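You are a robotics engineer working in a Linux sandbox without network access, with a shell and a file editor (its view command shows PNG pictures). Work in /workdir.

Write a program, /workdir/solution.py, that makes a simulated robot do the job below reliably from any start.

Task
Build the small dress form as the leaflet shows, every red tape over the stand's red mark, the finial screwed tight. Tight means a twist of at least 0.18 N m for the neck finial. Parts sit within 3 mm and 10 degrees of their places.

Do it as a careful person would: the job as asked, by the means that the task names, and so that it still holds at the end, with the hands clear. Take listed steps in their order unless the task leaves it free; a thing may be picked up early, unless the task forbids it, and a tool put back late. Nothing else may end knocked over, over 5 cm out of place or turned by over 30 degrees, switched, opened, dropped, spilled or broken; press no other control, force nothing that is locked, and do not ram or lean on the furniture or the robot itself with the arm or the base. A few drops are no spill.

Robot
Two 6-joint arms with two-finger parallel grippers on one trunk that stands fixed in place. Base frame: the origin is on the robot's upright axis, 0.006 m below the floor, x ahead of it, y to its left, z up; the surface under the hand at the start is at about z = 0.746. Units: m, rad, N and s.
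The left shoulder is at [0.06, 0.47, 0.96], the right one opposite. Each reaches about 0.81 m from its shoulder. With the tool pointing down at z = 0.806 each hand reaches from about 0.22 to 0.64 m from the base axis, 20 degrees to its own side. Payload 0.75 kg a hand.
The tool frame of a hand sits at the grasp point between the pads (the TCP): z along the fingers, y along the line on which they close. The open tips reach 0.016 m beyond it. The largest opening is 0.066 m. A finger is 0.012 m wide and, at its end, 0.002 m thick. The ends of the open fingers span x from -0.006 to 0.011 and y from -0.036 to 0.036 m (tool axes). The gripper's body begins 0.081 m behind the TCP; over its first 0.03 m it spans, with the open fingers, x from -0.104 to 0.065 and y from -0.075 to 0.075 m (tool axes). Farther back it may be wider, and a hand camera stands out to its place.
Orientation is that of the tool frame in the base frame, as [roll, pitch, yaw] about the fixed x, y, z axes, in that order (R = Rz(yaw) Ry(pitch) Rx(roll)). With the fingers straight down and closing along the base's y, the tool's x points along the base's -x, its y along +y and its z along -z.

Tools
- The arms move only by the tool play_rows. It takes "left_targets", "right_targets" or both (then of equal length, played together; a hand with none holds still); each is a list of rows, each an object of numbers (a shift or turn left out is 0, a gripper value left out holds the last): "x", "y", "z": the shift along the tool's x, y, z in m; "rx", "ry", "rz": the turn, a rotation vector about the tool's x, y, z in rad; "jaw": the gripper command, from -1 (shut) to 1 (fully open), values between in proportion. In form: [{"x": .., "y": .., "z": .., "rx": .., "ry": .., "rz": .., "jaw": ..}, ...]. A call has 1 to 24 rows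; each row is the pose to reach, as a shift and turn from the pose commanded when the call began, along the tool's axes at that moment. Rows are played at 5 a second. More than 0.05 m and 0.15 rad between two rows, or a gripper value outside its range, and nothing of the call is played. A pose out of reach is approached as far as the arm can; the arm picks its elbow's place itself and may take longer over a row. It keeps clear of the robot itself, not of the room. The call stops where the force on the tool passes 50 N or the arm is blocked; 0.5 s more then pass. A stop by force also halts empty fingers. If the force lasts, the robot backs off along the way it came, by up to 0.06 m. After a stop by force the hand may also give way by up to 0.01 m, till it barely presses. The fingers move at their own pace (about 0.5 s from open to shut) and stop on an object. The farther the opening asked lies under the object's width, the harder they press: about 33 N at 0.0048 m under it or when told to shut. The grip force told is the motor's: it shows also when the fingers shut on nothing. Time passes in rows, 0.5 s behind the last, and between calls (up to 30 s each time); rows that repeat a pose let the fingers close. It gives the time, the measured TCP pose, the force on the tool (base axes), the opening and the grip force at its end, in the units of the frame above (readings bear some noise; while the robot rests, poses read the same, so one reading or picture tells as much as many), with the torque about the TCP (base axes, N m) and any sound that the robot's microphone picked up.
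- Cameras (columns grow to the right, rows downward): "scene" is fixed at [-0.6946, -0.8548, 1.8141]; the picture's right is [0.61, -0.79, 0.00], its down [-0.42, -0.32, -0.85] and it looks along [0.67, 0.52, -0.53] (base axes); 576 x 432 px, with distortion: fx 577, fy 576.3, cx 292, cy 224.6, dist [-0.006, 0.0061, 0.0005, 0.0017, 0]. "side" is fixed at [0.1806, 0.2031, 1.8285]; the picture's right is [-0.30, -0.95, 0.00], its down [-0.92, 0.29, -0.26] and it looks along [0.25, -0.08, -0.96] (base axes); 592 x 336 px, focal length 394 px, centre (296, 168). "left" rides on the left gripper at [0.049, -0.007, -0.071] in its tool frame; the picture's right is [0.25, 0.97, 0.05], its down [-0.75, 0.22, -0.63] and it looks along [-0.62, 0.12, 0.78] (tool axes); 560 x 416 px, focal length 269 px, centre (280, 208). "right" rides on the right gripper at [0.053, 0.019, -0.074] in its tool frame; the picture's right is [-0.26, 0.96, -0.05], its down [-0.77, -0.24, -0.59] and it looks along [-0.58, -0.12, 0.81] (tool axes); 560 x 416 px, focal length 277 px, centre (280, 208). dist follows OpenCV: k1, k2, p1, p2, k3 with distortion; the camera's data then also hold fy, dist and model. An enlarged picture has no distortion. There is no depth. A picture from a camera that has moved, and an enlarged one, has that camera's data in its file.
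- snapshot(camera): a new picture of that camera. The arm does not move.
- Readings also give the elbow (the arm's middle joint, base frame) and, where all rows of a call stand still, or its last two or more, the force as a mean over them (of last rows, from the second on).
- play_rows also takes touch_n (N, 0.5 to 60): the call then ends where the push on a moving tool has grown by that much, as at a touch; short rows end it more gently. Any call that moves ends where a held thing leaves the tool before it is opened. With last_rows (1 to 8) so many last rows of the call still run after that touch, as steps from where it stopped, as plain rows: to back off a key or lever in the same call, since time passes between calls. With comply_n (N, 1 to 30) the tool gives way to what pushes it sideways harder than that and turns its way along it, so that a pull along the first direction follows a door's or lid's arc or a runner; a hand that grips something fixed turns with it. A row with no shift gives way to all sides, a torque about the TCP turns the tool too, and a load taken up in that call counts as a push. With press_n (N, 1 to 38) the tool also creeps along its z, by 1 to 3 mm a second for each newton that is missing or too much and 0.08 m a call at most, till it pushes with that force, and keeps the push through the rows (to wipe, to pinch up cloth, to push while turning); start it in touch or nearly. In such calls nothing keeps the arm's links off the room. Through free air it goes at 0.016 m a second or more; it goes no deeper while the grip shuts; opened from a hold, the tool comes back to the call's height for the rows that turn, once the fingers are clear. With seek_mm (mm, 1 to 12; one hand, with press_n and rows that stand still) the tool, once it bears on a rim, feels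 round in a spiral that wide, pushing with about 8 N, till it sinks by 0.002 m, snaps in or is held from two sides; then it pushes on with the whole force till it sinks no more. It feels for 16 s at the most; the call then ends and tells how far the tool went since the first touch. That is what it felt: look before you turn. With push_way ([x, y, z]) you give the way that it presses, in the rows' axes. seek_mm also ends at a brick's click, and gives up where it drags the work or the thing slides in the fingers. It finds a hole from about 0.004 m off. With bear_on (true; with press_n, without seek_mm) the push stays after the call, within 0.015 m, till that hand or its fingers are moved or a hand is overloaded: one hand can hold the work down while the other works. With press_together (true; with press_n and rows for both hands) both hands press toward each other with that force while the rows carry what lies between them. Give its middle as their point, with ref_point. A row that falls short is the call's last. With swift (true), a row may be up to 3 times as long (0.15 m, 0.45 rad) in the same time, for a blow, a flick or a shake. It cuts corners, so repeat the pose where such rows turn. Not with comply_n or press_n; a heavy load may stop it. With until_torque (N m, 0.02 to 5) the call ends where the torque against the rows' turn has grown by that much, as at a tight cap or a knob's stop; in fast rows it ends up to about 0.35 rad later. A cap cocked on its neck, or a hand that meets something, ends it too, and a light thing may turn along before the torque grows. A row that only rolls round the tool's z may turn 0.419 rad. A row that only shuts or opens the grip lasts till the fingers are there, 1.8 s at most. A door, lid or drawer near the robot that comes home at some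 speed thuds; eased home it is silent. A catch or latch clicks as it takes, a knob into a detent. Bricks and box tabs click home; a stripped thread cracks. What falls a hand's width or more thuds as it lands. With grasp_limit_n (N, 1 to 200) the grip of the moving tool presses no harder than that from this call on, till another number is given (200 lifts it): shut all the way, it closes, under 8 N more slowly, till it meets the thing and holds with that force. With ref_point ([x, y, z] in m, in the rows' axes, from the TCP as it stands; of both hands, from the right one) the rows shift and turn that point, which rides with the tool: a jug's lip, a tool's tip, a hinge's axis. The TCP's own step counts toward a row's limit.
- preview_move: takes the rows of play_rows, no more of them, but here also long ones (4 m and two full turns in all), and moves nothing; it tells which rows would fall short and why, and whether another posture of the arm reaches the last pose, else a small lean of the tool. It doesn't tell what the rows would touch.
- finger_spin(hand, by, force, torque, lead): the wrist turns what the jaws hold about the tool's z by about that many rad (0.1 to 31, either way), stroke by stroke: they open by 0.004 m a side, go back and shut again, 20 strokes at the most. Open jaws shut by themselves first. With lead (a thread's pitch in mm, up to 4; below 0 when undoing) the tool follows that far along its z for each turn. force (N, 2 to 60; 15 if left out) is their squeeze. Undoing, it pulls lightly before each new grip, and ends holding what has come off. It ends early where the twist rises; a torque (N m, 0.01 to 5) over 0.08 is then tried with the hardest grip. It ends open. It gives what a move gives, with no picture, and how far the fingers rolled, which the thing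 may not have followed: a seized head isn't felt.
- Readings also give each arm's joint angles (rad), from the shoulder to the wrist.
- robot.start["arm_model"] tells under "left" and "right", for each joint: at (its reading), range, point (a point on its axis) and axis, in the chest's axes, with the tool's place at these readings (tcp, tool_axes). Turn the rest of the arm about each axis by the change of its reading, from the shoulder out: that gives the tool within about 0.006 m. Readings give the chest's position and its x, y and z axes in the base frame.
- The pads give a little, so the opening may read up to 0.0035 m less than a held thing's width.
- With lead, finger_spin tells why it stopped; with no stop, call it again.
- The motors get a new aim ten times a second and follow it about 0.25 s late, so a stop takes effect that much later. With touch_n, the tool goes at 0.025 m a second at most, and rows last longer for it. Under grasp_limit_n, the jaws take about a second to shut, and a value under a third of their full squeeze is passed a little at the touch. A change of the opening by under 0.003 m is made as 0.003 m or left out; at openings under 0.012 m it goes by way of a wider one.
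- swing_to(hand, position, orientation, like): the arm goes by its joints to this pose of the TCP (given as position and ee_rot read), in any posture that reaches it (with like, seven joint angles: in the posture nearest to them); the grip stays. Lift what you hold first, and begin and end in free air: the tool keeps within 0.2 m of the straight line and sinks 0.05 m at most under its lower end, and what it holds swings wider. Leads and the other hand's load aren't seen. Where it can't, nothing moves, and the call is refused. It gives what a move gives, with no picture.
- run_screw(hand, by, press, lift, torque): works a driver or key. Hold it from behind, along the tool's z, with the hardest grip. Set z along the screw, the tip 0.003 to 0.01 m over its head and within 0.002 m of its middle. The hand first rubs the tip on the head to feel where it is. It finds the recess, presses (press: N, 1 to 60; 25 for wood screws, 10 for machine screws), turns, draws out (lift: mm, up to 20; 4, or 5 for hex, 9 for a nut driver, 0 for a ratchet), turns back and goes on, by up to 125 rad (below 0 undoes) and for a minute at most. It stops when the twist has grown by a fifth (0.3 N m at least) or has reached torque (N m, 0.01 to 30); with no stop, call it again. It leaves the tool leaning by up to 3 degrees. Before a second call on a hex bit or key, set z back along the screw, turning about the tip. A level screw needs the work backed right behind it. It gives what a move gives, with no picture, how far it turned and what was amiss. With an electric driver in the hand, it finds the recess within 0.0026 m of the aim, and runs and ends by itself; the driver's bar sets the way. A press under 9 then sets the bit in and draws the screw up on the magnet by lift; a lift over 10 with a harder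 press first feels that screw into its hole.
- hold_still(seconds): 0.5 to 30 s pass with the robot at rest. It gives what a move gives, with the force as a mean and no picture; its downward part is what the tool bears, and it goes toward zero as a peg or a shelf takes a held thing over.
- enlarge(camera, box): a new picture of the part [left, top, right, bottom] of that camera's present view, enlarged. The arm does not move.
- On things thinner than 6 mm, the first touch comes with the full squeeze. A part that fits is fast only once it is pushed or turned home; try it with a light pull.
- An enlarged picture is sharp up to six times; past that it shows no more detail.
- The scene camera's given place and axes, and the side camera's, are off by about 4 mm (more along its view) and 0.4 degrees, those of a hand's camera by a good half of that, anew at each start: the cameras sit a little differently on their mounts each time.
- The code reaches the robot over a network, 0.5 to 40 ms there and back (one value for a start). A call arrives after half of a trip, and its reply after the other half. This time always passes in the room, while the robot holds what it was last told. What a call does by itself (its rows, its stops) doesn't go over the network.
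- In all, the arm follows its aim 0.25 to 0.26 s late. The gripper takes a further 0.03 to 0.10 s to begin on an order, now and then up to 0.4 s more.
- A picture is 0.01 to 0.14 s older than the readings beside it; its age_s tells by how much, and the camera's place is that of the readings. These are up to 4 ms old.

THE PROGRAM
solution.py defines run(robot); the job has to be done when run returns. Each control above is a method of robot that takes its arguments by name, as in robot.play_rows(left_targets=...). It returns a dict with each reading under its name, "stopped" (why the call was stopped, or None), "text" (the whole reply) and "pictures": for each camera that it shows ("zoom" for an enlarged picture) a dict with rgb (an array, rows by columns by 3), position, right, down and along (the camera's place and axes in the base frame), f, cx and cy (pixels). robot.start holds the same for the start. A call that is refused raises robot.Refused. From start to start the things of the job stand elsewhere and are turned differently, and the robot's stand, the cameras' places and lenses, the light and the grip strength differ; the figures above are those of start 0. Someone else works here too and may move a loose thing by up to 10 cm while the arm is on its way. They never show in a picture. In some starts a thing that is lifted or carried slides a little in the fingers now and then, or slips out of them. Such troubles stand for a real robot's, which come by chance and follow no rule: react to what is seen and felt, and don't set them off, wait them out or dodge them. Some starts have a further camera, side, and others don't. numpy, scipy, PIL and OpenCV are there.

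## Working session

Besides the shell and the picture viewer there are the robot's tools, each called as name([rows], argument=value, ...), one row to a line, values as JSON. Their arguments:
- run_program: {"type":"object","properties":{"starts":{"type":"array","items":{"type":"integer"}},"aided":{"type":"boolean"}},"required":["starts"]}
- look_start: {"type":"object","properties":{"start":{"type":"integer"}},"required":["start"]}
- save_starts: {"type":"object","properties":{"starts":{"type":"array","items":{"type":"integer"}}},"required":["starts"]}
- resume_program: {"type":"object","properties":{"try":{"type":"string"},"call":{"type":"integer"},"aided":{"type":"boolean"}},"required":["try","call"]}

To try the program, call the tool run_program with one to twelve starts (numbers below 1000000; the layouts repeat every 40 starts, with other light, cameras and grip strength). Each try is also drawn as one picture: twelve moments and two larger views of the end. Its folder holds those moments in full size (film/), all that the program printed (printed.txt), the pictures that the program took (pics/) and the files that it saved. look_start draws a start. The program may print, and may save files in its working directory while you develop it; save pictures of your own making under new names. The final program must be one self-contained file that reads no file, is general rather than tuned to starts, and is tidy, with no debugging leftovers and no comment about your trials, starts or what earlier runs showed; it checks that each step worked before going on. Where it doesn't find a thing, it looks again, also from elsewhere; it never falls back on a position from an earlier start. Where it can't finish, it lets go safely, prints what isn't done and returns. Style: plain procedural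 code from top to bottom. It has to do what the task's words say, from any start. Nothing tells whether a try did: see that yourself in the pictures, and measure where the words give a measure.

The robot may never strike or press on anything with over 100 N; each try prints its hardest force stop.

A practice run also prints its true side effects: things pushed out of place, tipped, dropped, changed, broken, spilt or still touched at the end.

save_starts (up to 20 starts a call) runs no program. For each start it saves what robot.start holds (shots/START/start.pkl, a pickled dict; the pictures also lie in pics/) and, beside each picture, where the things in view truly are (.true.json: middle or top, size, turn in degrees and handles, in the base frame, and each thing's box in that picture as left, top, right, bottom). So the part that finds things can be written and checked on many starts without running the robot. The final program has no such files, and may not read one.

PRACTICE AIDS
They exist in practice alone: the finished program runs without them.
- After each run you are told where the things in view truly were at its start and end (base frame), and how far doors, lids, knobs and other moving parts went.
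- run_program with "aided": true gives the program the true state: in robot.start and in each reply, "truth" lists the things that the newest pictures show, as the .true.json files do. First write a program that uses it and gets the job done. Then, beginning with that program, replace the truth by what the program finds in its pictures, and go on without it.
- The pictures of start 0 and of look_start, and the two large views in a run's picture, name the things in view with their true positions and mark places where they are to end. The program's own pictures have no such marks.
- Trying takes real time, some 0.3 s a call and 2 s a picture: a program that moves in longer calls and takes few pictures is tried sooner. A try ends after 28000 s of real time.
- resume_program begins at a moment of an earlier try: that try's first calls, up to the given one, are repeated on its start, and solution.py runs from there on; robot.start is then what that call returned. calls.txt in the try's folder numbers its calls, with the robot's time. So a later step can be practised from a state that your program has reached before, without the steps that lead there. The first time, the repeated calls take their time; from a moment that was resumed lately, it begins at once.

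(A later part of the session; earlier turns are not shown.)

```bash
cd /workdir && cat src/70_plan.py src/88_job.py
```

```text
# ---------------------------------------------------------------- choosing hands and grips

def grips(job, name, skews=(0.0,)):
    """Tool poses, in the part's frame, that take it across its narrow side with the fingertips clear of its foot."""
    steep = np.sin(GRIP_DIPS) > 0.8
    reach_down = 0.016 * np.sin(GRIP_DIPS) + 0.0085 * abs(np.cos(GRIP_DIPS)) + 0.004
    back = np.where(steep, np.maximum(reach_down - GRIP_HEIGHT[name], 0) / np.sin(GRIP_DIPS), 0.005)
    z = np.maximum(GRIP_HEIGHT[name], reach_down - back * np.sin(GRIP_DIPS))
    found = []
    for heading in np.add.outer(circle(LOOK_ALIKES[name]), (0.0,) if name in ROUND else skews).ravel():
        closing = rot_z(heading)[:, 1]
        across = MESH[name]["V"] @ closing * job["model"][SCALE]
        if np.ptp(across) < FULL_OPENING - 0.005:
            R = pointing(heading, GRIP_DIPS)
            found.append(backed(pose(R, closing * (across.max() + across.min()) / 2 + z[:, None] * UP - PAD_MIDDLE * R[..., 0]), back))
    return np.concatenate(found)


def jaws_for(name):
    return 0.052 if name in ROUND + ("neck", "stand") else FULL_OPENING


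def effort(job, hand, name, tools, skip=()):
    """How awkward it is to pass through a list of tool poses (each of any leading shape); infinite if it can't be done."""
    q = joints_for(job, hand, np.stack(tools, -3))
    room = joint_room(q).min(-1)
    possible = (room > 0) & (abs(np.diff(q, axis=-2)).max((-1, -2)) < 0.8)
    cost = np.full(room.shape, np.inf)
    if possible.any():
        gap, radii = ball_gaps(job, hand, q[possible], jaws_for(name), skip={name, *skip} - {"stand"})
        ease = gap / (0.0015 + 0.25 * radii)
        crowded = np.where(ease.min((-1, -2)) > 1, 0.1 * np.exp(1 - np.maximum(ease, 1)).sum(-1).max(-1), np.inf)
        cost[possible] = np.exp(-room[possible] / 0.1) + crowded
    return cost


def spins(name, places):
    """The poses that amount to the same for this part, along a new axis."""
    return spun(places[..., None, :, :], circle(24 if name in ROUND else 1))


def table_effort(job, hand, name, places, grip):
    """The effort to take or leave the part at places on the table, for each of its spins and each grip."""
    T = spins(name, places)[..., None, :, :] @ grip
    return effort(job, hand, name, [backed(T, APPROACH), backed(T, APPROACH / 2), T, raised(T, LIFT)])


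def rod_above(job, name):
    """The length of rod that stands above the part's seat."""
    return (MESH["stand"]["height"] - SEAT[name]) * job["model"][SCALE]


def rod_effort(job, hand, name, grip):
    """The effort to bring the part down the rod and let it go, for each of its spins and each grip."""
    T = spins(name, seat(job, name))[:, None] @ grip
    way = [raised(T, height) for height in np.linspace(rod_above(job, name) + HOVER, 0, 6)]
    cost = effort(job, hand, name, way + [backed(T, APPROACH / 2)] + [backed(T, APPROACH)] * (name not in ORDER[-2:]))
    return np.where((grip[:, 2, 2] < -0.995) | (name != "finial"), cost, np.inf)


def table_spots(job, margin):
    spots = cell_centres()[job["table"] > margin]
    return np.c_[spots, np.full(len(spots), job["model"][TABLE])]


def stopovers(job, name):
    """Free places where the part can be set down for a new grip, and the least effort from each to its seat."""
    radius, rng, grip = MESH[name]["radius"] * job["model"][SCALE], job["random"], grips(job, name)
    spots = table_spots(job, radius + 0.025)
    reach = np.array([norm((spots - SHOULDER[hand])[:, :2]) for hand in HANDS])
    free = np.minimum(gaps(job, spots + 0.008 * UP, (name,)), post_gaps(spots, job["kept_free"]))
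    good = (free > radius + 0.015) & (reach.min(0) < 0.68) & (reach.min(0) > 0.25)
    spots = spots[good][np.argsort(reach.max(0)[good] + rng.uniform(0, 4, good.sum()))[:40]]
    places = pose(rot_z(circle(1 if name in ROUND else 12) + rng.uniform(0, 1, (len(spots), 1))), spots[:, None]).reshape(-1, 4, 4)
    at_place = np.hstack([table_effort(job, hand, name, places, grip).min(1) for hand in HANDS])
    from_grip = np.hstack([rod_effort(job, hand, name, grip).min(0) for hand in HANDS])
    for _ in range(3):
        from_place = NEW_GRIP + (at_place + from_grip).min(1)
        from_grip = np.minimum(from_grip, (at_place + from_place[:, None]).min(0, initial=np.inf))
    crowded = np.exp((radius - gaps(job, places[:, :3, 3], (name,))) / 0.05)
    return places, np.minimum(from_place, 4) / 2 + 3 * crowded if job["kept_free"] else from_place


def choose_grip(job, name):
    """The hand and tool pose with which the part gets most easily to its seat, or out of the space to be kept free."""
    grip = grips(job, name, GRIP_SKEWS)
    skew = np.minimum(abs(grip[:, 0, 1]), abs(grip[:, 1, 1])) * (1 if name == "neck" else 3)
    taking = np.array([table_effort(job, hand, name, job["places"][name], grip) for hand in HANDS]) + skew
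    taking += job["random"].uniform(0, 0.2, taking.shape) * job["setbacks"]
    cost = taking + np.array([rod_effort(job, hand, name, grip).min(0, keepdims=True) for hand in HANDS])
    if job["kept_free"]:
        cost[:] = np.inf
    if cost.min() > taking.min() + NEW_GRIP:
        places, onward = stopovers(job, name)
        for h, k in np.argwhere(taking.min(1) < np.sort(taking.min(1), None)[:17][-1]):
            leaving = table_effort(job, HANDS[h], name, places, grip[k:k + 1]).min((1, 2))
            cost[h, :, k] = np.minimum(cost[h, :, k], taking[h, :, k] + (leaving + onward).min(initial=np.inf))
    h, spin, k = np.unravel_index(cost.argmin(), cost.shape)
    return (HANDS[h], spins(name, job["places"][name])[spin] @ grip[k]) if np.isfinite(cost.min()) else None


def choose_stopover(job, hand):
    """Where to set the held part down for a new grip."""
    name, held = job["held"][hand]
    places, onward = (np.concatenate(pair) for pair in zip(stopovers(job, name), stopovers(job, name)))
    cost = table_effort(job, hand, name, places, inverse(held)[None])[..., 0] + np.minimum(onward, 10)[:, None]
    if np.isinf(cost.min(initial=np.inf)):
        raise Setback(f"there is no room to set the {name} down")
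    return spins(name, places)[np.unravel_index(cost.argmin(), cost.shape)]


# ---------------------------------------------------------------- choosing a place for the stand

def at_turn_of(job, name, stand):
    """The job as it would be at this part's turn with the stand at this pose, the other loose parts left aside."""
    return dict(job, places={"stand": stand}, mounted=list(ORDER[:ORDER.index(name)]))


def mounting_effort(job, stand, names):
    return sum(min(rod_effort(at_turn_of(job, name, stand), hand, name, grips(job, name)).min() for hand in HANDS) ** 2 for name in names)


def can_take(job, name, place):
    return any(table_effort(job, hand, name, place, grips(job, name, GRIP_SKEWS)).min() < np.inf for hand in HANDS)


def shut_in(job, stand):
    """The parts that could not be taken with the stand at this pose."""
    return {name for name, T in job["places"].items() if name != "stand" and not can_take(at_turn_of(job, name, stand), name, T)}


def stand_is_handy(job):
    stand = job["places"]["stand"]
    return all(mounting_effort(job, stand, [name]) < 0.8 for name in ORDER[len(job["mounted"]):]) and not shut_in(job, stand)


def in_the_way(job, centres, radii):
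    """The loose parts that these balls would touch."""
    return {name for name, T in job["places"].items() if name != "stand" and (post_gaps(centres, posts(job, name, T)) - radii).min() < 0.012}


def best_hold(job, way):
    """For the stand's poses along a slide: the effort, hand, hold low on the rod, and swept balls of the easiest way to do it."""
    height = SEAT[ORDER[len(job["mounted"])]] * job["model"][SCALE] + 0.022
    holds = backed(pose(pointing(circle(4)[:, None], GRIP_DIPS), height * UP), 0.005).reshape(-1, 4, 4)
    tools, options = list(way[:, None] @ holds), [(np.inf,)]
    for hand in HANDS:
        q = joints_for(job, hand, np.array([backed(tools[0], APPROACH)] + tools + [backed(tools[-1], APPROACH)]))
        cost = effort(dict(job, places={}), hand, "stand", tools)
        for k in (0, -1) if np.isfinite(cost).any() else ():
            cost += effort(dict(job, places={"stand": way[k]}), hand, "stand", [backed(tools[k], d) for d in (APPROACH, APPROACH / 2, 0)]) / 2
        for k in np.flatnonzero(np.isfinite(cost)):
            balls = arm_balls(job, hand, q[:, k], jaws_for("stand"))
            options.append((cost[k] + NEW_GRIP * len(in_the_way(job, *balls)), hand, holds[k], balls))
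    return min(options, key=lambda option: option[0])


def choose_slide(job):
    """A short slide after which all parts can be put on the stand: hand, hold, goal, the space it needs and the parts in that."""
    stand, radius = job["places"]["stand"], MESH["stand"]["radius"] * job["model"][SCALE]
    spots = np.r_[[stand[:3, 3]], job["random"].permutation(table_spots(job, radius + 0.015))]
    reach = np.min([norm((spots - SHOULDER[hand])[:, :2]) for hand in HANDS], 0)
    options = []
    for spot in spots[(reach < 0.53) & (norm(spots - stand[:3, 3]) < 0.1 + 1.5 * max(reach[0] - 0.48, 0))][:90]:
        line = np.linspace(stand[:3, 3], spot, 9)[1:]
        if (gaps(job, line + 0.008 * UP, THINGS) > radius + np.linspace(0, 0.02, 8)).all():
            cost = 4 * norm(spot - stand[:3, 3]) + NEW_GRIP * len(in_the_way(job, line, radius))
            cost += 3 * mounting_effort(job, pose(stand[:3, :3], spot), ["finial"])
            options += [(cost + 0.5 * abs(turn), np.r_[spot - stand[:3, 3], 0, 0, turn]) for turn in np.radians(np.arange(-84, 85, 12))]
    movable, plans = {name for name in ORDER if name in job["places"] and can_take(job, name, job["places"][name])}, []
    for cost, twist in sorted(options, key=lambda option: option[0]):
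        if len(plans) > 20 or cost >= min([np.inf] + [plan[0] for plan in plans]):
            break
        way = np.array([nudged(stand, share * twist) for share in np.linspace(0, 1, 9)])
        cost += 3 * mounting_effort(job, way[-1], ["hip"])
        holding, *hold = best_hold(job, way) if np.isfinite(cost) else (np.inf,)
        if hold:
            hand, hold, (centres, radii) = hold
            hindered = shut_in(job, way[-1])
            cost += holding + NEW_GRIP * len(hindered) + mounting_effort(job, way[-1], ORDER[len(job["mounted"]):-1])
            hindered |= in_the_way(job, centres, radii) | in_the_way(job, way[1:, :3, 3], radius)
            space = [(*T[:2, 3], radius + 0.04, 1.0) for T in way]
            space += [(*c[:2], r, 1.0) for step in centres for c, r in zip(step, radii) if c[2] - r < stand[2, 3] + 0.06]
            plans += [(cost, hand, hold, way[-1], space, hindered)] * bool(np.isfinite(cost) and hindered <= movable)
    if not plans:
        raise Setback("no place can be found for the stand")
    return min(plans, key=lambda plan: plan[0])[1:]


# ---------------------------------------------------------------- the job

def new_job(robot):
    """All that is known of the robot and the work; the steps keep it up to date."""
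    start = robot.start
    return dict(
        robot=robot, readings=start, random=np.random.default_rng(0), lens={hand: start["pictures"][hand] for hand in HANDS},
        mount={hand: inverse(read_pose(start, hand)) @ picture_pose(start["pictures"][hand]) for hand in HANDS},
        aim={hand: read_pose(start, hand) for hand in HANDS}, trim=dict.fromkeys(HANDS, np.zeros(6)),
        way=dict.fromkeys(HANDS, np.zeros(6)), held=dict.fromkeys(HANDS),
        model=PRIOR.copy(), calibrated=False, sightings=[], views=[], viewpoints=[], tint={},
        room=np.ones(MAP_CELLS) * (CELL * np.arange(MAP_CELLS[2]) - TALLEST_THING), kept_free=[],
        places={}, lost={}, moves=dict.fromkeys(THINGS, 0), votes={}, measured=None, mounted=[], setbacks=0, slides=0)


def next_step(job):
    """Does the one step that the state of things calls for."""
    name = ORDER[len(job["mounted"])]
    hand = next((hand for hand in HANDS if job["held"][hand]), None)
    unsure = [thing for thing in job["places"] if not way_round_known(job, thing)]
    if job["lost"]:
        return find(job, next(iter(job["lost"])))
    if unsure:
        return make_sure_of(job, unsure[0])
    must_slide = len(job["mounted"]) < 2 and job["slides"] < 4 and not stand_is_handy(job)
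    if hand is None:
        job["slides"] += must_slide
        return slide_stand(job) if must_slide else pick_up(job, name)
    if must_slide or job["held"][hand][0] != name or np.isinf(rod_effort(job, hand, name, inverse(job["held"][hand][1])[None]).min()):
        return set_down(job, hand)
    return screw_on(job, hand) if name == "finial" else thread_on(job, hand)


def build(job):
    """Goes on step by step till all parts are on, beginning anew from how things are after each setback."""
    for _ in range(150):
        count = len(job["mounted"])
        if count == len(ORDER):
            return
        try:
            for hand in HANDS:
                if not job["held"][hand] and opening(job, hand) < FULL_OPENING - 0.005:
                    set_jaws(job, hand, FULL_OPENING)
            next_step(job)
            job["setbacks"] *= len(job["mounted"]) == count
        except Setback as setback:
            job["setbacks"], job["kept_free"] = job["setbacks"] + 1, []
            if job["setbacks"] > 9:
                raise
    raise RuntimeError("the work gets no further")


def clear_hands(job):
    """Sets down whatever is held, and folds both arms away."""
    for hand in sorted(HANDS, key=lambda hand: -norm(joints(job, hand) - HOME)):
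        if job["held"][hand]:
            set_down(job, hand)
        park(job, hand)


def run(robot):
    job = new_job(robot)
    try:
        for hand in HANDS:
            rise(job, hand)
        clear_hands(job)
        survey(job)
        build(job)
        print("The dress form is built and its finial is tight.")
    except (Setback, RuntimeError, robot.Refused) as trouble:
        print(f"Not done: {trouble}. Not on the stand: {', '.join(ORDER[len(job['mounted']):]) or 'nothing'}.")
    try:
        clear_hands(job)
    except (Setback, robot.Refused) as trouble:
        print(f"The hands are not clear: {trouble}.")
```

```bash
cd /workdir && cat src/80_do.py; cat dev/mk.sh dev/hooks.py dev/dbg.py dev/t10.py
```

```text
# ---------------------------------------------------------------- handling the parts

def see_in_hand(job, hand, name, T):
    """Where a part that should be at T, between the fingers, is seen to be; None if it isn't there."""
    view = look(job, hand, carry(T, UP * MESH[name]["height"] / 2), 0.015 + 1.2 * MESH[name]["radius"])
    fit = fit_shape(view, name, T, job["model"][SCALE], CLOSE_FIT, 3)
    return fit["T"] if fit and fit["score"] > 0.5 else None


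def check_grip(job, hand):
    """Measures how the part sits in the fingers now."""
    name = job["held"][hand][0]
    T = see_in_hand(job, hand, name, held_pose(job, hand))
    if T is not None:
        job["held"][hand] = (name, inverse(tool_pose(job, hand)) @ T)


def back_off(job, hand, distance=APPROACH):
    go_straight(job, hand, backed(tool_pose(job, hand), distance), free=False)
    set_jaws(job, hand, FULL_OPENING)


def reach_in(job, hand, name, tool):
    """Brings the open fingers round a thing, along their own direction. False if they don't get there."""
    go_straight(job, hand, backed(tool, 0.05), jaws=jaws_for(name))
    settle(job, hand, backed(tool, 0.05), 0.0012)
    return go_straight(job, hand, tool, 0.008) and settle(job, hand, tool, 0.0012)


def take(job, hand, name, tool):
    """Goes to the part, looks once more from close by, grips it and lifts it."""
    grip = inverse(job["places"][name]) @ tool
    travel(job, hand, backed(tool, APPROACH))
    if confirm(job, hand, name) is False:
        lose(job, name, tool[:3, 3])
    tool = job["places"][name] @ grip
    T = see_in_hand(job, hand, name, job["places"][name]) if reach_in(job, hand, name, tool) else None
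    if T is None:
        back_off(job, hand)
        lose(job, name, tool[:3, 3])
    job["held"][hand] = (name, inverse(tool_pose(job, hand)) @ T)
    del job["places"][name]
    set_jaws(job, hand, 0)
    go_straight(job, hand, raised(tool, LIFT))
    check_grip(job, hand)


def release(job, hand, name):
    """Stops pushing and opens the fingers."""
    go_straight(job, hand, tool_pose(job, hand), free=False)
    job["held"][hand] = None
    set_jaws(job, hand, jaws_for(name))


def note_move(job, name, T):
    """Takes in that the robot has put a thing at T."""
    job["places"][name] = on_table(job, T)
    job["moves"][name] += 1
    job["votes"][name] = 0.5 * (abs(wrap(circle(144) - yaw_of(T))) < 0.5)


def set_down(job, hand):
    """Stands the held part on a free spot of the table."""
    name, place = job["held"][hand][0], choose_stopover(job, hand)
    travel(job, hand, tool_for(job, hand, raised(place, LIFT)))
    check_grip(job, hand)
    go_straight(job, hand, tool_for(job, hand, raised(place, 0.01)))
    go_straight(job, hand, tool_for(job, hand, raised(place, -0.003)), 0.003, free=False)
    T = held_pose(job, hand)
    release(job, hand, name)
    note_move(job, name, T)
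    back_off(job, hand)
    if confirm(job, hand, name) is False:
        lose(job, name, T[:3, 3])


def clear_space(job, space, names):
    """Puts these parts somewhere outside the space, which is given as upright cylinders."""
    job["kept_free"] = space
    for name in sorted(names):
        choice = choose_grip(job, name)
        if choice is None:
            raise Setback(f"the {name} cannot be put aside")
        take(job, choice[0], name, choice[1])
        set_down(job, choice[0])
    job["kept_free"] = []


def pick_up(job, name):
    """Takes the part whose turn it is; where there is no room for that, puts its nearest neighbour aside."""
    choice, place = choose_grip(job, name), job["places"][name]
    if choice is None:
        others = sorted(set(job["places"]) - {name, "stand"}, key=lambda other: norm(job["places"][other][:3, 3] - place[:3, 3]))
        for other in others:
            if choose_grip(dict(job, places={n: T for n, T in job["places"].items() if n != other}), name):
                return clear_space(job, [(*job["places"][n][:2, 3], 0.1, 1.0) for n in (name, other, "stand")], [other])
        raise Setback(f"the {name} cannot be brought to the rod")
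    hand, tool = choice
    if job["measured"] != hand and np.isfinite(rod_effort(job, hand, name, (inverse(place) @ tool)[None]).min()):
        measure_stand(job, hand)
    return take(job, hand, name, tool)


def slide_stand(job):
    """Slides the stand, held low on its rod, to where the hands can reach all of the rod."""
    hand, hold, goal, space, hindering = choose_slide(job)
    clear_space(job, space, hindering)
    measure_stand(job, hand)
    approach_stand(job, hand, backed(hold, APPROACH))
    if not reach_in(job, hand, "stand", job["places"]["stand"] @ hold):
        back_off(job, hand)
        raise Setback("the fingers don't get round the rod")
    set_jaws(job, hand, 0)
    job["measured"] = None
    if opening(job, hand) < 0.003:
        raise Setback("the fingers have missed the rod")
    way = joints_for(job, hand, np.array(steps_between(job["places"]["stand"], goal, 0.005, 0.04)) @ hold)
    follow(job, hand, way, free=False)
    follow(job, hand, np.linspace(way[-1], way[-1] + np.clip(way[-1] - joints(job, hand), -0.04, 0.04), 4), free=False)
    T = tool_pose(job, hand) @ inverse(hold)
    release(job, hand, "stand")
    note_move(job, "stand", T)
    back_off(job, hand)
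    measure_stand(job, hand)


# ---------------------------------------------------------------- putting the parts on the rod

def approach_stand(job, hand, offset):
    """Takes the tool to a pose given in the stand's frame, and checks that the stand is still there."""
    before = job["places"]["stand"]
    travel(job, hand, before @ offset)
    if stand_has_moved(job, hand):
        job["lost"]["stand"] = before[:3, 3]
        measure_stand(job, hand)
        if norm(job["places"]["stand"][:3, 3] - before[:3, 3]) > 0.005:
            raise Setback("the stand has been moved")
        travel(job, hand, job["places"]["stand"] @ offset)


def hover_over_rod(job, hand):
    """Brings the held part over the rod's tip. Gives the pose in which it is to be seated."""
    name, held = job["held"][hand]
    if job["measured"] != hand:
        measure_stand(job, hand)
    goals = spins(name, seat(job, name))
    cost = rod_effort(job, hand, name, inverse(held)[None])[:, 0]
    if name == "finial":
        cost += abs(joints_for(job, hand, tool_for(job, hand, goals))[:, 5] - SIDE[hand] * STROKE / 2)
    if np.isinf(cost.min()):
        raise Setback(f"the {name} cannot be put on in this grip")
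    on_stand = inverse(job["places"]["stand"]) @ goals[cost.argmin()]
    approach_stand(job, hand, tool_for(job, hand, raised(on_stand, rod_above(job, name) + HOVER)))
    check_grip(job, hand)
    neck = look_for(job, hand, "neck", seat(job, "neck"))[1] if name == "finial" else None
    error = carry(neck["T"] - seat(job, "neck"), UP * MESH["neck"]["height"]) if neck else 0
    return shifted(job["places"]["stand"] @ on_stand, error)


def lower(job, hand, goal, height, step):
    """Aims the held part at a height over its goal. Gives the height to which it gets."""
    go_straight(job, hand, tool_for(job, hand, raised(goal, height)), step, free=False)
    return held_pose(job, hand)[2, 3] - goal[2, 3]


def withdraw(job, hand, goal, why):
    """Lifts the held part off the rod again and breaks the step off."""
    lower(job, hand, goal, rod_above(job, job["held"][hand][0]) + HOVER, 0.006)
    raise Setback(why)


def enter_tip(job, hand, goal):
    """Dips the held part round the expected place of the rod's tip till it sinks on. Gives the goal that goes with that."""
    top = rod_above(job, job["held"][hand][0])
    for height in (0.014, 0.008):
        go_straight(job, hand, tool_for(job, hand, raised(goal, top + height)), 0.005)
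    job["measured"] = None
    for aim in shifted(goal, np.array(PECKS)):
        settle(job, hand, tool_for(job, hand, raised(aim, top + 0.004)), 0.0009)
        if lower(job, hand, aim, top - 0.008, 0.0015) < top - 0.0024:
            return aim
        lower(job, hand, aim, top + 0.005, 0.003)
        check_grip(job, hand)
    return withdraw(job, hand, goal, "the rod's tip is not found")


def thread_on(job, hand):
    """Brings the held block down the rod onto its seat and lets it go."""
    name = job["held"][hand][0]
    goal, top = enter_tip(job, hand, hover_over_rod(job, hand)), rod_above(job, name)
    for height in np.arange(top - 0.022, 0, -0.045):
        if lower(job, hand, goal, height, 0.002 if height > top - 0.03 else 0.006) > height + 0.008:
            withdraw(job, hand, goal, f"the {name} sticks on the rod")
    if abs(lower(job, hand, goal, -0.007, 0.004)) > 0.0025:
        check_grip(job, hand)
        if abs(lower(job, hand, goal, -0.009, 0.004)) > 0.004:
            withdraw(job, hand, goal, f"the {name} does not come to rest on its seat")
    release(job, hand, name)
    back_off(job, hand, APPROACH / 2 if name == "neck" else APPROACH)
    job["mounted"].append(name)
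    if not is_seated(job, hand, name):
        lose(job, job["mounted"].pop(), goal[:3, 3])


def regrip_finial(job, hand, finial):
    """Opens the fingers, turns the hand back and shuts it on the finial's middle again. Gives the finial's pose."""
    grip = raised(grips(job, "finial")[np.argmax(np.sin(GRIP_DIPS))], 0.0015)
    release(job, hand, "finial")
    turned = (STROKE / 2 - SIDE[hand] * joints(job, hand)[5]) * np.linspace(1, 0, 22)
    follow(job, hand, joints_for(job, hand, spun(finial, turned) @ grip))
    seen = see_in_hand(job, hand, "finial", finial)
    if seen is None:
        back_off(job, hand, APPROACH / 2)
        lose(job, "finial", finial[:3, 3])
    finial = shifted(finial, carry(seen - finial, 0.012 * UP))
    settle(job, hand, finial @ grip, 0.0011)
    set_jaws(job, hand, 0)
    return finial


def twist(job, hand, finial, grip, angles, press, **options):
    """Turns the gripped finial clockwise through the angles, bearing down on it. Gives the twist felt, infinite at a stop."""
    way = joints_for(job, hand, raised(spun(finial, -np.array(angles)), -press) @ grip)
    return job["readings"][hand + "_torque"][2] if follow(job, hand, way, free=False, **options) else np.inf


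def screw_on(job, hand):
    """Sets the held finial on the stud, runs it down in long strokes, and tightens it in small steps."""
    enter_tip(job, hand, hover_over_rod(job, hand))
    T = held_pose(job, hand)
    finial, running, snug, hard_strokes = pose(rot_z(yaw_of(T)), T[:3, 3]), [], False, 0
    for stroke in range(30):
        if stroke:
            finial = regrip_finial(job, hand, finial)
        grip, free = inverse(finial) @ tool_pose(job, hand), np.median(running or [0.04])
        if not snug:
            felt = twist(job, hand, finial, grip, np.linspace(0, STROKE, 23), 0.003, until_torque=0.1)
            snug = felt > free + 0.06
            running += [felt] * bool(np.isfinite(felt))
            continue
        felt = np.zeros(1)
        while len(felt) < 16 and felt[-2:].mean() < TIGHT and (felt > 0.13).sum() < 7:
            felt = np.r_[felt, twist(job, hand, finial, grip, [0.05 * len(felt)], 0.003 + 0.004 * (hard_strokes % 2)) - free]
        most, snug = np.convolve(felt, [0.5, 0.5]).max(), felt[-4:].mean() > 0.03
        hard_strokes += most > 0.15
        if most >= TIGHT - 0.01 * min(hard_strokes - 1, 4) and hard_strokes:
            release(job, hand, "finial")
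            back_off(job, hand, APPROACH / 2)
            job["mounted"].append("finial")
            if not is_seated(job, hand, "finial"):
                raise RuntimeError("the finial is tight, but not down on the neck")
            return
    release(job, hand, "finial")
    raise RuntimeError("the finial does not get tight")
#!/bin/bash
cd /workdir; if [ -z "$1" ]; then cat src/*.py > solution.py; else cat src/*.py dev/dbg.py dev/hooks.py dev/$1.py > solution.py; fi; python3 -c "import solution"; rm -rf __pycache__
trace('survey','find','make_sure_of','take','set_down','thread_on','screw_on','slide_stand','clear_space','clear_hands')
DEV['ims']=[]
_fit=fit_shape
def fit_shape(view,*a):
    f=_fit(view,*a)
    if f and (DEV.get('view') is not view or f['score']>DEV['fit']['score']): DEV['view'],DEV['fit']=view,f
    return f
def keep(text):
    if DEV.get('view') is None: return ()
    DEV['ims'].append(draw(DEV['view'],DEV['fit'],240,'%d %s'%(DEV['n'],text))); return round(DEV['fit']['score'],2),round(DEV['fit']['share'],2)
_lf=look_for
def look_for(job,hand,name,T):
    DEV['view']=None; v,f=_lf(job,hand,name,T); log('look',DEV['n'],hand,name,bool(f),*keep('c'),*(('off',(twist_between(T,f['T'])*np.repeat([1000,57.3],3)).round(1),'err',err(job,name,pose(rot_z(yaw_of(f['T'])),f['T'][:3,3]),False)) if f else ('plain',in_plain_view(job,v,name,T)))); return v,f
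_sih=see_in_hand
def see_in_hand(job,hand,name,T):
    DEV['view']=None; r=_sih(job,hand,name,T); log('in hand',DEV['n'],name,*keep('h'),'opening',opening(job,hand),*(('NONE',) if r is None else ('moved',(twist_between(T,r)*np.repeat([1000,57.3],3)).round(1),'err',err(job,name,r,False)))); return r
_lower=lower
def lower(job,hand,goal,height,step):
    n=job['held'][hand][0]
    if step==0.0015:
        a,b=err(job,n,held_pose(job,hand)),err(job,'stand',job['places']['stand'])
        if len(a): log('AT TIP',n,hand,'true miss',(held_pose(job,hand)[:2,3]-job['places']['stand'][:2,3])*1000-a[:2]+b[:2],'yaw',round(a[3]-b[3],1)*(n not in ROUND))
    r=_lower(job,hand,goal,height,step); log('lower %.0f (tip%+.0f) lag %.1f'%(height*1000,(height-rod_above(job,n))*1000,(r-height)*1000),(held_pose(job,hand)[:2,3]-goal[:2,3])*1000,job['readings'][hand+'_ft_force']); return r
_twist=twist
def twist(job,hand,finial,grip,angles,press,**k):
    r=_twist(job,hand,finial,grip,angles,press,**k); t=tru(job,'finial') if len(angles)>1 or r>0.15 else None
    log('twist %.2f'%angles[-1],r,'q6 %.2f'%joints(job,hand)[5],job['readings'][hand+'_ft_force'],opening(job,hand),inverse(grip)[:3,3]*1000,*((t['centre'],t['yaw'],DEV['T'][LONG['stand']]['yaw']) if t else ())); return r
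_ns=next_step
def next_step(job):
    DEV['step']=DEV.get('step',0)+1; dump(job,'job%d.pkl'%(DEV['n'] if DEV['step']>1 else 0))
    try: return _ns(job)
    except Setback as e: log('SETBACK',DEV['n'],e); print('setback:',e); raise
def sheets():
    I=DEV['ims']; pickle.dump([cv2.imencode('.jpg',i)[1] for i in I],open('fits.pkl','wb'))
_nj=new_job
def new_job(robot):
    job=_nj(Spy(robot)); job['side']='side' in robot.start['pictures']; DEV['job']=job; return job

# ================= DEV ONLY =================
import time,pickle,traceback,functools
LONG=dict(zip(THINGS,['dress form stand','turned column','hip block','waist block','bust block','shoulder block','neck block','neck finial']))
DEV=dict(T={},depth=0,n=0,job=None,t0=time.process_time(),keep=[])
def log(*a):
    with open('log.txt','a') as f, np.printoptions(precision=2,suppress=True,linewidth=250): print(' '*DEV['depth'],*[round(float(x),4) if isinstance(x,(float,np.floating)) else x for x in a],file=f)
class Spy:
    def __init__(s,r): s.r=r; s.start=r.start; s.Refused=r.Refused; DEV['T'].update({t['name']:t for t in r.start.get('truth',[])})
    def __getattr__(s,k):
        def call(**kw):
            DEV['n']+=1; r=getattr(s.r,k)(**kw); DEV['fresh']={t['name'] for t in r.get('truth') or []}
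            DEV['T'].update({t['name']:t for t in r.get('truth') or []})
            odd={a:v for a,v in r.items() if not a.startswith(('left_','right_','chest')) and 'allow' not in a and a not in('time_s','text','pictures','truth','stops so far') and v is not None}
            if odd and k not in('snapshot','enlarge'): log('ODD',DEV['n'],k,odd)
            return r
        return call
def tru(job,n):
    r=job['robot']
    if 'truth' not in r.start: return None
    for c in('side','scene','left','right'):
        if c=='side' and not job.get('side'): continue
        r.snapshot(camera=c)
        if LONG[n] in DEV['fresh']: break
    return DEV['T'][LONG[n]]
def show(job,n,msg=''):
    t=tru(job,n)
    if t: log('TRUE',msg,n,t['centre'],'yaw',t['yaw'],'tilt',t['tilt'],t['foot_top_z'])
    return t
def err(job,n,T,fresh=True):
    t=tru(job,n) if fresh else DEV['T'].get(LONG[n])
    if not t: return ''
    c=carry(T,UP*MESH[n]['height']*job['model'][SCALE]/2+[0,(MESH[n]['rows'][:,3].max()-MESH[n]['rows'][:,2].max())/2,0])
    return np.r_[(c-t['centre'])*1000,np.degrees(wrap(yaw_of(T)-np.radians(t['yaw'])))*(n not in ROUND),t['tilt']].round(1)
def draw(view,fit,size=300,text=''):
    P,N,tg,K,M=fit['edges']; uv=project(view,carry(fit['T'],P*fit['scale']))[0]
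    c=(uv.min(0)+uv.max(0))/2; h=(uv.max(0)-uv.min(0)).max()*0.65; k=size/(2*h)
    rgb=view['rgb'].copy(); rgb[view['hidden']&~ndimage.binary_erosion(view['hidden'])]=(255,255,0)
    im=cv2.warpAffine(rgb.astype(np.uint8)[:,:,::-1],np.array([[k,0,size/2-k*c[0]],[0,k,size/2-k*c[1]]]),(size,size),flags=cv2.INTER_CUBIC)
    for u,m in zip((uv-c)*k+size/2,M): cv2.circle(im,tuple((u*16).astype(int)),18,(255,0,0) if m>0.5 else (0,0,255),-1,cv2.LINE_AA,4)
    cv2.putText(im,'%s %s %.2f %.2f'%(text,fit['name'],fit['score'],fit['share']),(2,12),0,0.42,(0,255,255))
    return im
def dump(job,name='job.pkl'):
    import gzip
    j={k:v for k,v in job.items() if k!='robot'}; j['views']=[]; j['readings']={a:b for a,b in j['readings'].items() if a!='pictures'}
    j['room']=(np.round(np.minimum(j['room'],0.12)*1000)/1000).astype(np.float16); j['lens']={h:dict(p,rgb=np.zeros_like(p['rgb'])) for h,p in j['lens'].items()}
    with gzip.open(name,'wb',compresslevel=3) as f: pickle.dump(j,f)
def traced(f):
    @functools.wraps(f)
    def g(job,*a,**k):
        log('>',f.__name__,*[x for x in a if isinstance(x,str)],'call',DEV['n'],'t %.0f'%job['readings']['time_s'],'cpu %.0f'%(time.process_time()-DEV['t0'])); DEV['depth']+=1
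        try: r=f(job,*a,**k)
        finally: DEV['depth']-=1
        if r is False: log('< FALSE',f.__name__)
        return r
    return g
def trace(*names):
    for n in names: globals()[n]=traced(globals()[n])
def begin(robot):
    job=new_job(Spy(robot)); job['side']='side' in robot.start['pictures']; DEV['job']=job
    for h in HANDS: rise(job,h)
    for h in HANDS: park(job,h)
    return job
def resumed(robot,blob):
    import base64,zlib
    job=pickle.loads(zlib.decompress(base64.b85decode(blob),31)); job['room']=job['room'].astype(float)
    job['robot']=Spy(robot); DEV['job']=job; job['readings']=job['robot'].hold_still(seconds=0.5); return job
_run=run
def run(robot):
    try: _run(robot)
    except Exception: log(traceback.format_exc()); print('CRASH',traceback.format_exc()[-200:])
    dump(DEV['job']); sheets()
```

```bash
cd /workdir && ls runs | tail -8 && ls runs/025_start0 | head -40 && ls runs/025_start0/pics | tail -5 && cat dev/lib.py dev/fits.py dev/mkr.sh dev/t9.py dev/sim.py dev/offline.py
```

```text
021_start6
022_start6
023_start6
024_start6
025_start0
025_start27
025_start3
025_start5
calls.txt
film
film.png
fits.pkl
job.pkl
job0.pkl
job151.pkl
job157.pkl
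job163.pkl
job192.pkl
job204.pkl
job225.pkl
job240.pkl
job260.pkl
job270.pkl
job279.pkl
job294.pkl
job322.pkl
log.txt
pics
printed.txt
solution.py
453_zoom.png
459_left.json
459_left.png
460_zoom.json
460_zoom.png
import glob,os
exec(''.join(open(f).read() for f in sorted(glob.glob('/workdir/src/*.py'))+['/workdir/dev/dbg.py']))
from common import truth,start,pics,PARTS
from mont import mont
import json,sys
np.set_printoptions(linewidth=200,suppress=True,precision=2)
NOM=np.array([[120,120,250],[32,32,45],[82,53.5,45],[72.2,48.6,41],[74,51.9,38],[80,46.7,33],[30,27.55,19],[25.1,25.1,28]])/1000
def true_scale(s):
    T=truth(s%40); S=np.array([T[n]['size'] for n in PARTS]); return (S*NOM).sum()/(NOM**2).sum()
def mkview(p):
    return dict(T=picture_pose(p),f=p['f'],c=np.array([p['cx'],p['cy']])-0.5,rgb=p['rgb'].astype(np.float32),hidden=np.zeros(p['rgb'].shape[:2],bool))
def fileview(f):
    p=json.load(open(f[:-4]+'.json')); p['rgb']=cv2.imread(f)[:,:,::-1]; return mkview(p)
def loadjob(run,name='job.pkl'):
    import gzip; j=pickle.load(gzip.open(f'/workdir/runs/{run}/{name}','rb')); j['room']=j['room'].astype(float); return j
import sys,pickle,re,cv2,numpy as np
# usage: fits.py run:call,call ... -> dev/m.png
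I=[]
for a in sys.argv[1:]:
    run,calls=a.split(':'); F=pickle.load(open(f'/workdir/runs/{run}/fits.pkl','rb'))
    L=[int(m[1]) for l in open(f'/workdir/runs/{run}/log.txt') for m in [re.match(r'\s*(?:look|in hand) (\d+) (?:\w+ )+?(?:True |False )?\d\.\d+ \d\.\d+',l)] if m]
    for c in calls.split(','): I.append(cv2.imdecode(F[L.index(int(c))],1))
n=min(len(I),6); I+=[I[0]*0]*(-len(I)%n); cv2.imwrite('/workdir/dev/m.png',np.vstack([np.hstack(I[i:i+n]) for i in range(0,len(I),n)]))
#!/bin/bash
# usage: mkr.sh test run [pkl]
cd /workdir; dev/mk.sh $1
python3 -c "
import base64
open('/workdir/solution.py','a').write('\nBLOB=%r\n'%base64.b85encode(open('/workdir/runs/$2/${3:-job.pkl}','rb').read()).decode())"
def state(job,h,msg):
    tz=[job['robot'].hold_still(seconds=0.5)[h+'_torque'][2] for _ in range(3)]
    r=job['readings']; f=tru(job,'finial'); s=DEV['T'][LONG['stand']]; log(msg,(tool_pose(job,h)[:3,3]-tool_for(job,h,job['goal'])[:3,3])*1000,'q6 %.1f'%np.degrees(joints(job,h)[5]),'Fz',r[h+'_ft_force'][2],'T',r[h+'_torque'][2],tz,'open',r[h+'_opening'],'fin',f['yaw'],'stand',s['yaw'],'neck',DEV['T'][LONG['neck']]['yaw'])
def run(robot):
    job=resumed(robot,BLOB); h='left'; g=job['goal']; R=job['robot']
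    try:
        job['aim'][h]=raised(read_pose(job['readings'],h),0.006); aim=job['aim'][h]
        job['readings']=R.swing_to(hand=h,position=aim[:3,3].tolist(),orientation=Rotation.from_matrix(aim[:3,:3]).as_euler('xyz').tolist(),like=np.insert(joints(job,h),2,0).tolist())
        for steps in ([1.0,1.0,0.2,0.2],[0.08]*8,[0.08]*8,[0.08]*8,[0.08]*8):
            q=joints_for(job,h,tool_for(job,h,raised(g,0.004))); q[5]=0.5
            follow(job,h,joint_line(joints(job,h),q,0.02)); settle(job,h,true_pose(job,h,q),0.001); set_jaws(job,h,0); state(job,h,'shut')
            q=joints_for(job,h,tool_for(job,h,raised(g,-0.002))); q[5]=0.5
            follow(job,h,[q],free=False)
            for d in steps:
                q[5]-=d; follow(job,h,[q],free=False); state(job,h,'turn %.1f'%np.degrees(q[5]))
            go_straight(job,h,tool_pose(job,h),free=False); set_jaws(job,h,0.045)
    except Exception: log(traceback.format_exc())
from offline import *
def fake_take(job,n,o):
    c=choose_grip(job,n)
    if c is None: raise Exception('no grip '+n)
    h,T=c; g=inverse(job['places'].pop(n))@T; job['held'][h]=(n,inverse(g)); sk=round(np.degrees(np.arcsin(min(abs(g[:2,1]))))) if n not in ROUND else 0
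    o.append('%s%d%s'%(h[0].upper(),round(np.degrees(np.arctan2(-g[2,2],-g[2,0]))),'s%d'%sk if sk else '')); return h,g
def fake_put(job,n,h): job['places'][n]=choose_stopover(job,h); job['held'][h]=None
for a in sys.argv[1:]:
    try: job=fake(int(a)) if a.isdigit() else loadjob(a,'job0.pkl')
    except KeyError: print(a,'no data'); continue
    o=[]; t=time.time()
    try:
      for k in range(3):
        if stand_is_handy(job): break
        h,hold,goal,space,names=choose_slide(job); tw=twist_between(job['places']['stand'],goal); job['kept_free']=space
        for n in sorted(names): o.append(n[:2]+'>'); fake_put(job,n,fake_take(job,n,o)[0])
        job['kept_free']=[]; o.append('[S%s %dmm %d° %ds]'%(h[0],norm(tw[:3])*1000,np.degrees(tw[5]),time.time()-t)); job['places']['stand']=goal
      for n in ORDER:
        o.append(' '+n[:2]+':')
        for it in range(6):
            h,g=fake_take(job,n,o)
            if rod_effort(job,h,n,g[None]).min()<np.inf: job['held'][h]=None; job['mounted'].append(n); break
            fake_put(job,n,h)
        else: raise Exception('loop')
    except Exception as e: o.append(' FAIL '+repr(e)[:60]+str(shut_in(job,job['places']['stand'])))
    print(a,'%ds'%(time.time()-t),''.join(o),flush=True)
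from lib import *
def fake(s):
    T=truth(s); st=start(s)
    class R: start=st
    job=new_job(R); z=T[PARTS[0]]['foot_top_z'][0]; job['model'][TABLE]=z; job['model'][SCALE]=true_scale(s); job['calibrated']=True
    for n in THINGS: t=T[LONG[n]]; job['places'][n]=pose(rot_z(np.radians(t['yaw'])),t['centre'][:2]+[z])
    if s==21: T['dress form leaflet']=dict(centre=[0.713,0.246,0.88],yaw=-95,size=[.43,.2,.27])
    T={k:dict(dict(yaw=0,size=[.05,.05,.03]),**t) for k,t in T.items()}; t=T.get('dress form leaflet',dict(centre=[.68,.25,0],yaw=-90)); xy=cell_centres(); A=rot_z(np.radians(t['yaw']+90))[:2,:2]; d=(xy-t['centre'][:2])@A; H=CELL*np.arange(MAP_CELLS[2])
    bare=(d[...,0]>-.475)&(d[...,0]<.125)&(d[...,1]>-.675)&(d[...,1]<.235); solid=(d[...,:1]>.135)|(xy[...,:1]<DECK_FRONT)&(z+H<DECK_TOP)
    for k,t in T.items():
        if k not in PARTS:
            e=abs((xy-t['centre'][:2])@rot_z(np.radians(t['yaw']))[:2,:2])[...,None,:]; w=np.array(t['size'][:2])/2*np.c_[H*0+1,1-H/t['size'][2]*('leaflet' in k)*0.8]+0.01
            m=(e<w).all(-1)&(H<t['size'][2]+.01); solid|=m; bare&=~m[...,0]
    for hand in HANDS: solid |= (norm(xy - SHOULDER[hand][:2]) < 0.065)[..., None] & (z + H < SHOULDER[hand][2] + 0.03)
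    job["room"] = (ndimage.distance_transform_edt(~solid) - ndimage.distance_transform_edt(solid) - 0.5 + solid) * CELL
    job["table"] = ndimage.distance_transform_edt(bare & (xy[..., 0] > DECK_FRONT)) * CELL
    return job
def fakes():
    for s in range(40):
        try: j=fake(s)
        except KeyError as e: print(s,'missing',e); continue
        yield s,j
if __name__=='__main__':
    for s,job in fakes():
        o=[]; t=time.time()
        for n in ORDER:
            g=grips(job,n); r=[rod_effort(job,h,n,g).min() for h in HANDS]; p=[table_effort(job,h,n,spins(n,job['places'][n]),g).min() for h in HANDS]
            o.append('%s %s|%s'%(n[:2],'%.1f'%min(p),'%.1f'%min(r))); job['places'][n]=seat(job,n)
        print(s,job['places']['stand'][:2,3],round(np.degrees(yaw_of(job['places']['stand']))),' '.join(o).replace('inf',' - ').replace('0.','.'))
```

```bash
cd /workdir && cut -c1-200 runs/025_start0/log.txt | head -90
```

```text
 > clear_hands call 2 t 4 cpu 0
 > survey call 8 t 20 cpu 0
 > slide_stand call 148 t 112 cpu 30
  > clear_space call 148 t 112 cpu 33
   > take left hip call 148 t 112 cpu 34
    look 151 left hip False 0.02 0.84 plain True
 SETBACK 151 the hip is not where it should be
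 > find hip call 151 t 126 cpu 34
 > make_sure_of hip call 157 t 129 cpu 35
  look 163 right hip True 0.92 0.93 off [ 0.2 -0.2  0.2  0.   0.1 -0.1] err [ 6.4 -4.5  0.4 -0.4  0. ]
 > slide_stand call 163 t 147 cpu 35
  > clear_space call 163 t 147 cpu 39
  look 169 left stand True 0.84 1.0 off [-0.7 -0.   0.   0.1 -0.1  0.3] err [ 6.1 -5.3  0.5 -0.5  0. ]
  look 171 left stand True 0.9 1.0 off [ 0.4  0.6  0.1  0.  -0.  -0.1] err [ 6.5 -4.7  0.4 -0.7  0. ]
  look 174 right stand False 0.89 0.14 plain False
  look 190 left stand True 0.94 1.0 off [ 3.2 -1.7 -1.1  0.1  0.1 -0.1] err [ 7.2 -3.9 -0.9 -0.3  0. ]
  look 192 left stand True 0.92 1.0 off [ 0.2  0.1 -0.4  0.1  0.   0. ] err [ 8.2 -4.  -0.1 -0.2  0. ]
 > take left column call 192 t 211 cpu 40
  look 196 left column True 0.98 1.0 off [ 0.5  0.5  0.5  0.  -0.   1.6] err [ 8.6 -4.7  0.8  0.   0. ]
  in hand 201 column 0.96 1.0 opening 0.052 moved [-0.1 -0.1  0.1  0.1  0.   0.1] err [ 8.6 -4.9  0.3  0.   0. ]
  in hand 204 column 1.0 0.47 opening 0.0279 moved [-0.5  1.7 -1.   0.2  0.2 -0.3] err [ 8.1 -4.7  1.   0.   0. ]
 > thread_on left call 204 t 230 cpu 40
  look 207 right stand False plain False
  in hand 208 column 1.0 0.46 opening 0.0279 moved [-0.1  0.1 -0.1  0.1 -0.1 -0.1] err [ 7.9 -4.5  0.9  0.   0. ]
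  AT TIP column left true miss [1.03 1.02] yaw 0.0
  lower 233 (tip-8) lag -0.1 [-0.26 -0.17] [1.8, 0.7, 2.1]
  lower 219 (tip-22) lag 0.9 [ 0.25 -0.03] [0.5, -0.9, 2.4]
  lower 174 (tip-67) lag 0.9 [0.4  0.56] [1.0, 0.8, 3.2]
  lower 129 (tip-112) lag 0.2 [ 0.62 -0.54] [1.4, 0.0, 2.4]
  lower 84 (tip-157) lag 0.4 [ 0.56 -0.62] [1.5, -0.7, 2.3]
  lower 39 (tip-202) lag -2.1 [-0.74 -0.15] [-3.3, 1.5, 1.5]
  lower -7 (tip-248) lag 6.7 [ 1.24 -1.1 ] [-10.2, 8.8, 12.7]
  look 225 left column True 0.89 1.0 off [ 0.9 -0.3 -0.2  0.   0.  -0.9] err [ 8.  -3.4  0.9  0.   0. ]
 look 227 left stand True 0.92 0.73 off [-0.1 -1.  -0.6  0.1 -0.  -0.4] err [ 8.  -5.1 -0.3 -0.6  0. ]
 look 230 left stand True 0.96 0.94 off [ 1.4 -0.2 -0.5 -0.  -0.1  0.1] err [ 9.4 -5.3 -0.1 -0.5  0. ]
 > take left hip call 230 t 275 cpu 42
  look 233 left hip True 0.86 0.86 off [ 0.8 -0.2 -1.3  0.1 -0.1  0. ] err [ 7.2 -4.6 -1.2 -0.4  0. ]
  in hand 237 hip 0.74 0.66 opening 0.066 moved [-0.5  0.  -1.1 -0.3  0.2 -0.5] err [ 6.7 -4.2 -1.7 -0.9  0. ]
  in hand 240 hip 0.79 0.54 opening 0.0551 moved [ 1.2 -0.7  0.5  1.  -0.4 -0.3] err [ 7.3 -3.9 -0.5 -1.3  0. ]
 > thread_on left call 240 t 292 cpu 42
  look 243 right stand False plain False
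  in hand 244 hip 0.85 0.53 opening 0.0551 moved [-0.4  0.4 -0.3 -0.1  0.8  1. ] err [ 7.9 -5.3  0.5  0.4  0. ]
  AT TIP hip left true miss [ 0.96 -1.  ] yaw 0.8
  lower 186 (tip-8) lag -0.5 [-1.17  0.56] [0.0, 0.1, 0.8]
  lower 172 (tip-22) lag 0.2 [-0.15 -0.11] [-3.4, 1.3, 3.5]
  lower 127 (tip-67) lag 0.0 [-0.27  0.4 ] [-1.6, -0.1, 0.6]
  lower 82 (tip-112) lag -1.7 [-1.12  0.64] [0.5, 0.2, 0.7]
  lower 37 (tip-157) lag -0.2 [-1.37  0.79] [1.6, 2.4, 2.6]
  lower -7 (tip-201) lag 6.4 [0.31 0.04] [-8.5, 8.3, 14.4]
  look 260 left hip True 0.84 0.98 off [-0.3 -0.3 -0.3  0.1  0.1 -1.3] err [ 7.4 -4.4 -0.3 -0.8  0. ]
 > take left waist call 260 t 322 cpu 43
  look 263 left waist True 0.95 1.0 off [ 0.8  0.3 -0.6  0.1  0.1 -0.1] err [ 9.3 -3.9  0.6 -0.   0. ]
  in hand 267 waist 0.98 0.9 opening 0.066 moved [ 0.1 -0.   0.6  0.1  0.2  0.1] err [ 9.4 -4.   0.8  0.1  0. ]
  in hand 270 waist 0.98 0.72 opening 0.0445 moved [-0.5 -0.3 -0.1 -0.1  0.2  0. ] err [ 8.9 -4.   0.  -0.1  1. ]
 > set_down left call 270 t 339 cpu 43
  in hand 272 waist 0.98 0.72 opening 0.0445 moved [-0.2  0.3  0.2  0.1  0.1  0.2] err [ 9.2 -3.2  0.4  0.4  0. ]
  look 279 left waist True 0.96 1.0 off [-0.2 -0.1  0.2 -0.   0.2 -0.3] err [ 8.2 -3.4  0.4  0.3  0. ]
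 look 282 left stand True 0.98 0.73 off [-0.2 -0.  -0.4  0.   0.1 -0.6] err [ 7.5 -5.  -0.1 -1.1  0. ]
 look 284 left stand True 0.94 0.88 off [ 1.  -0.2 -0.3  0.   0.1  0.7] err [ 8.5 -5.2 -0.8 -0.4  0. ]
 > take left waist call 284 t 365 cpu 45
  look 287 left waist True 0.82 0.92 off [ 0.2 -0.2  0.5 -0.4  0.2 -0.6] err [ 8.3 -3.6  0.7 -0.3  0. ]
  in hand 291 waist 0.75 0.94 opening 0.066 moved [ 0.1  0.1  0.3 -0.2  0.2  0.5] err [ 8.6 -3.4  0.7  0.2  0. ]
  in hand 294 waist 0.89 0.6 opening 0.0418 moved [ 0.9 -0.7  0.2 -0.   0.2  0.9] err [ 9.6 -4.2 -0.   0.1  1. ]
 > thread_on left call 294 t 379 cpu 45
  look 297 right stand False plain False
  in hand 298 waist 0.85 0.61 opening 0.0418 moved [ 0.1 -0.1 -0.2  0.   0.4  1.5] err [ 8.7 -4.2  0.2  1.3  1. ]
  AT TIP waist left true miss [-0.48  0.11] yaw 2.4
  lower 139 (tip-8) lag 0.2 [-0.69 -0.82] [-0.1, -1.0, 1.8]
  lower 125 (tip-22) lag 1.1 [0.79 0.65] [-0.7, 0.8, 2.4]
  lower 80 (tip-67) lag 1.6 [0.28 0.06] [0.8, 3.5, 1.7]
  lower 35 (tip-112) lag 0.6 [-0.24  0.05] [1.5, 0.3, 1.4]
  lower -7 (tip-154) lag 7.3 [ 0.65 -0.12] [-4.3, 5.6, 11.4]
  look 313 left waist False 0.61 1.0 plain True
  look 316 left waist False 0.58 1.0 plain True
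  look 319 left waist False 0.53 1.0 plain True
  look 322 left waist False 0.57 1.0 plain True
 SETBACK 322 the waist is not where it should be
 > find waist call 322 t 428 cpu 46
 > clear_hands call 415 t 602 cpu 53
```

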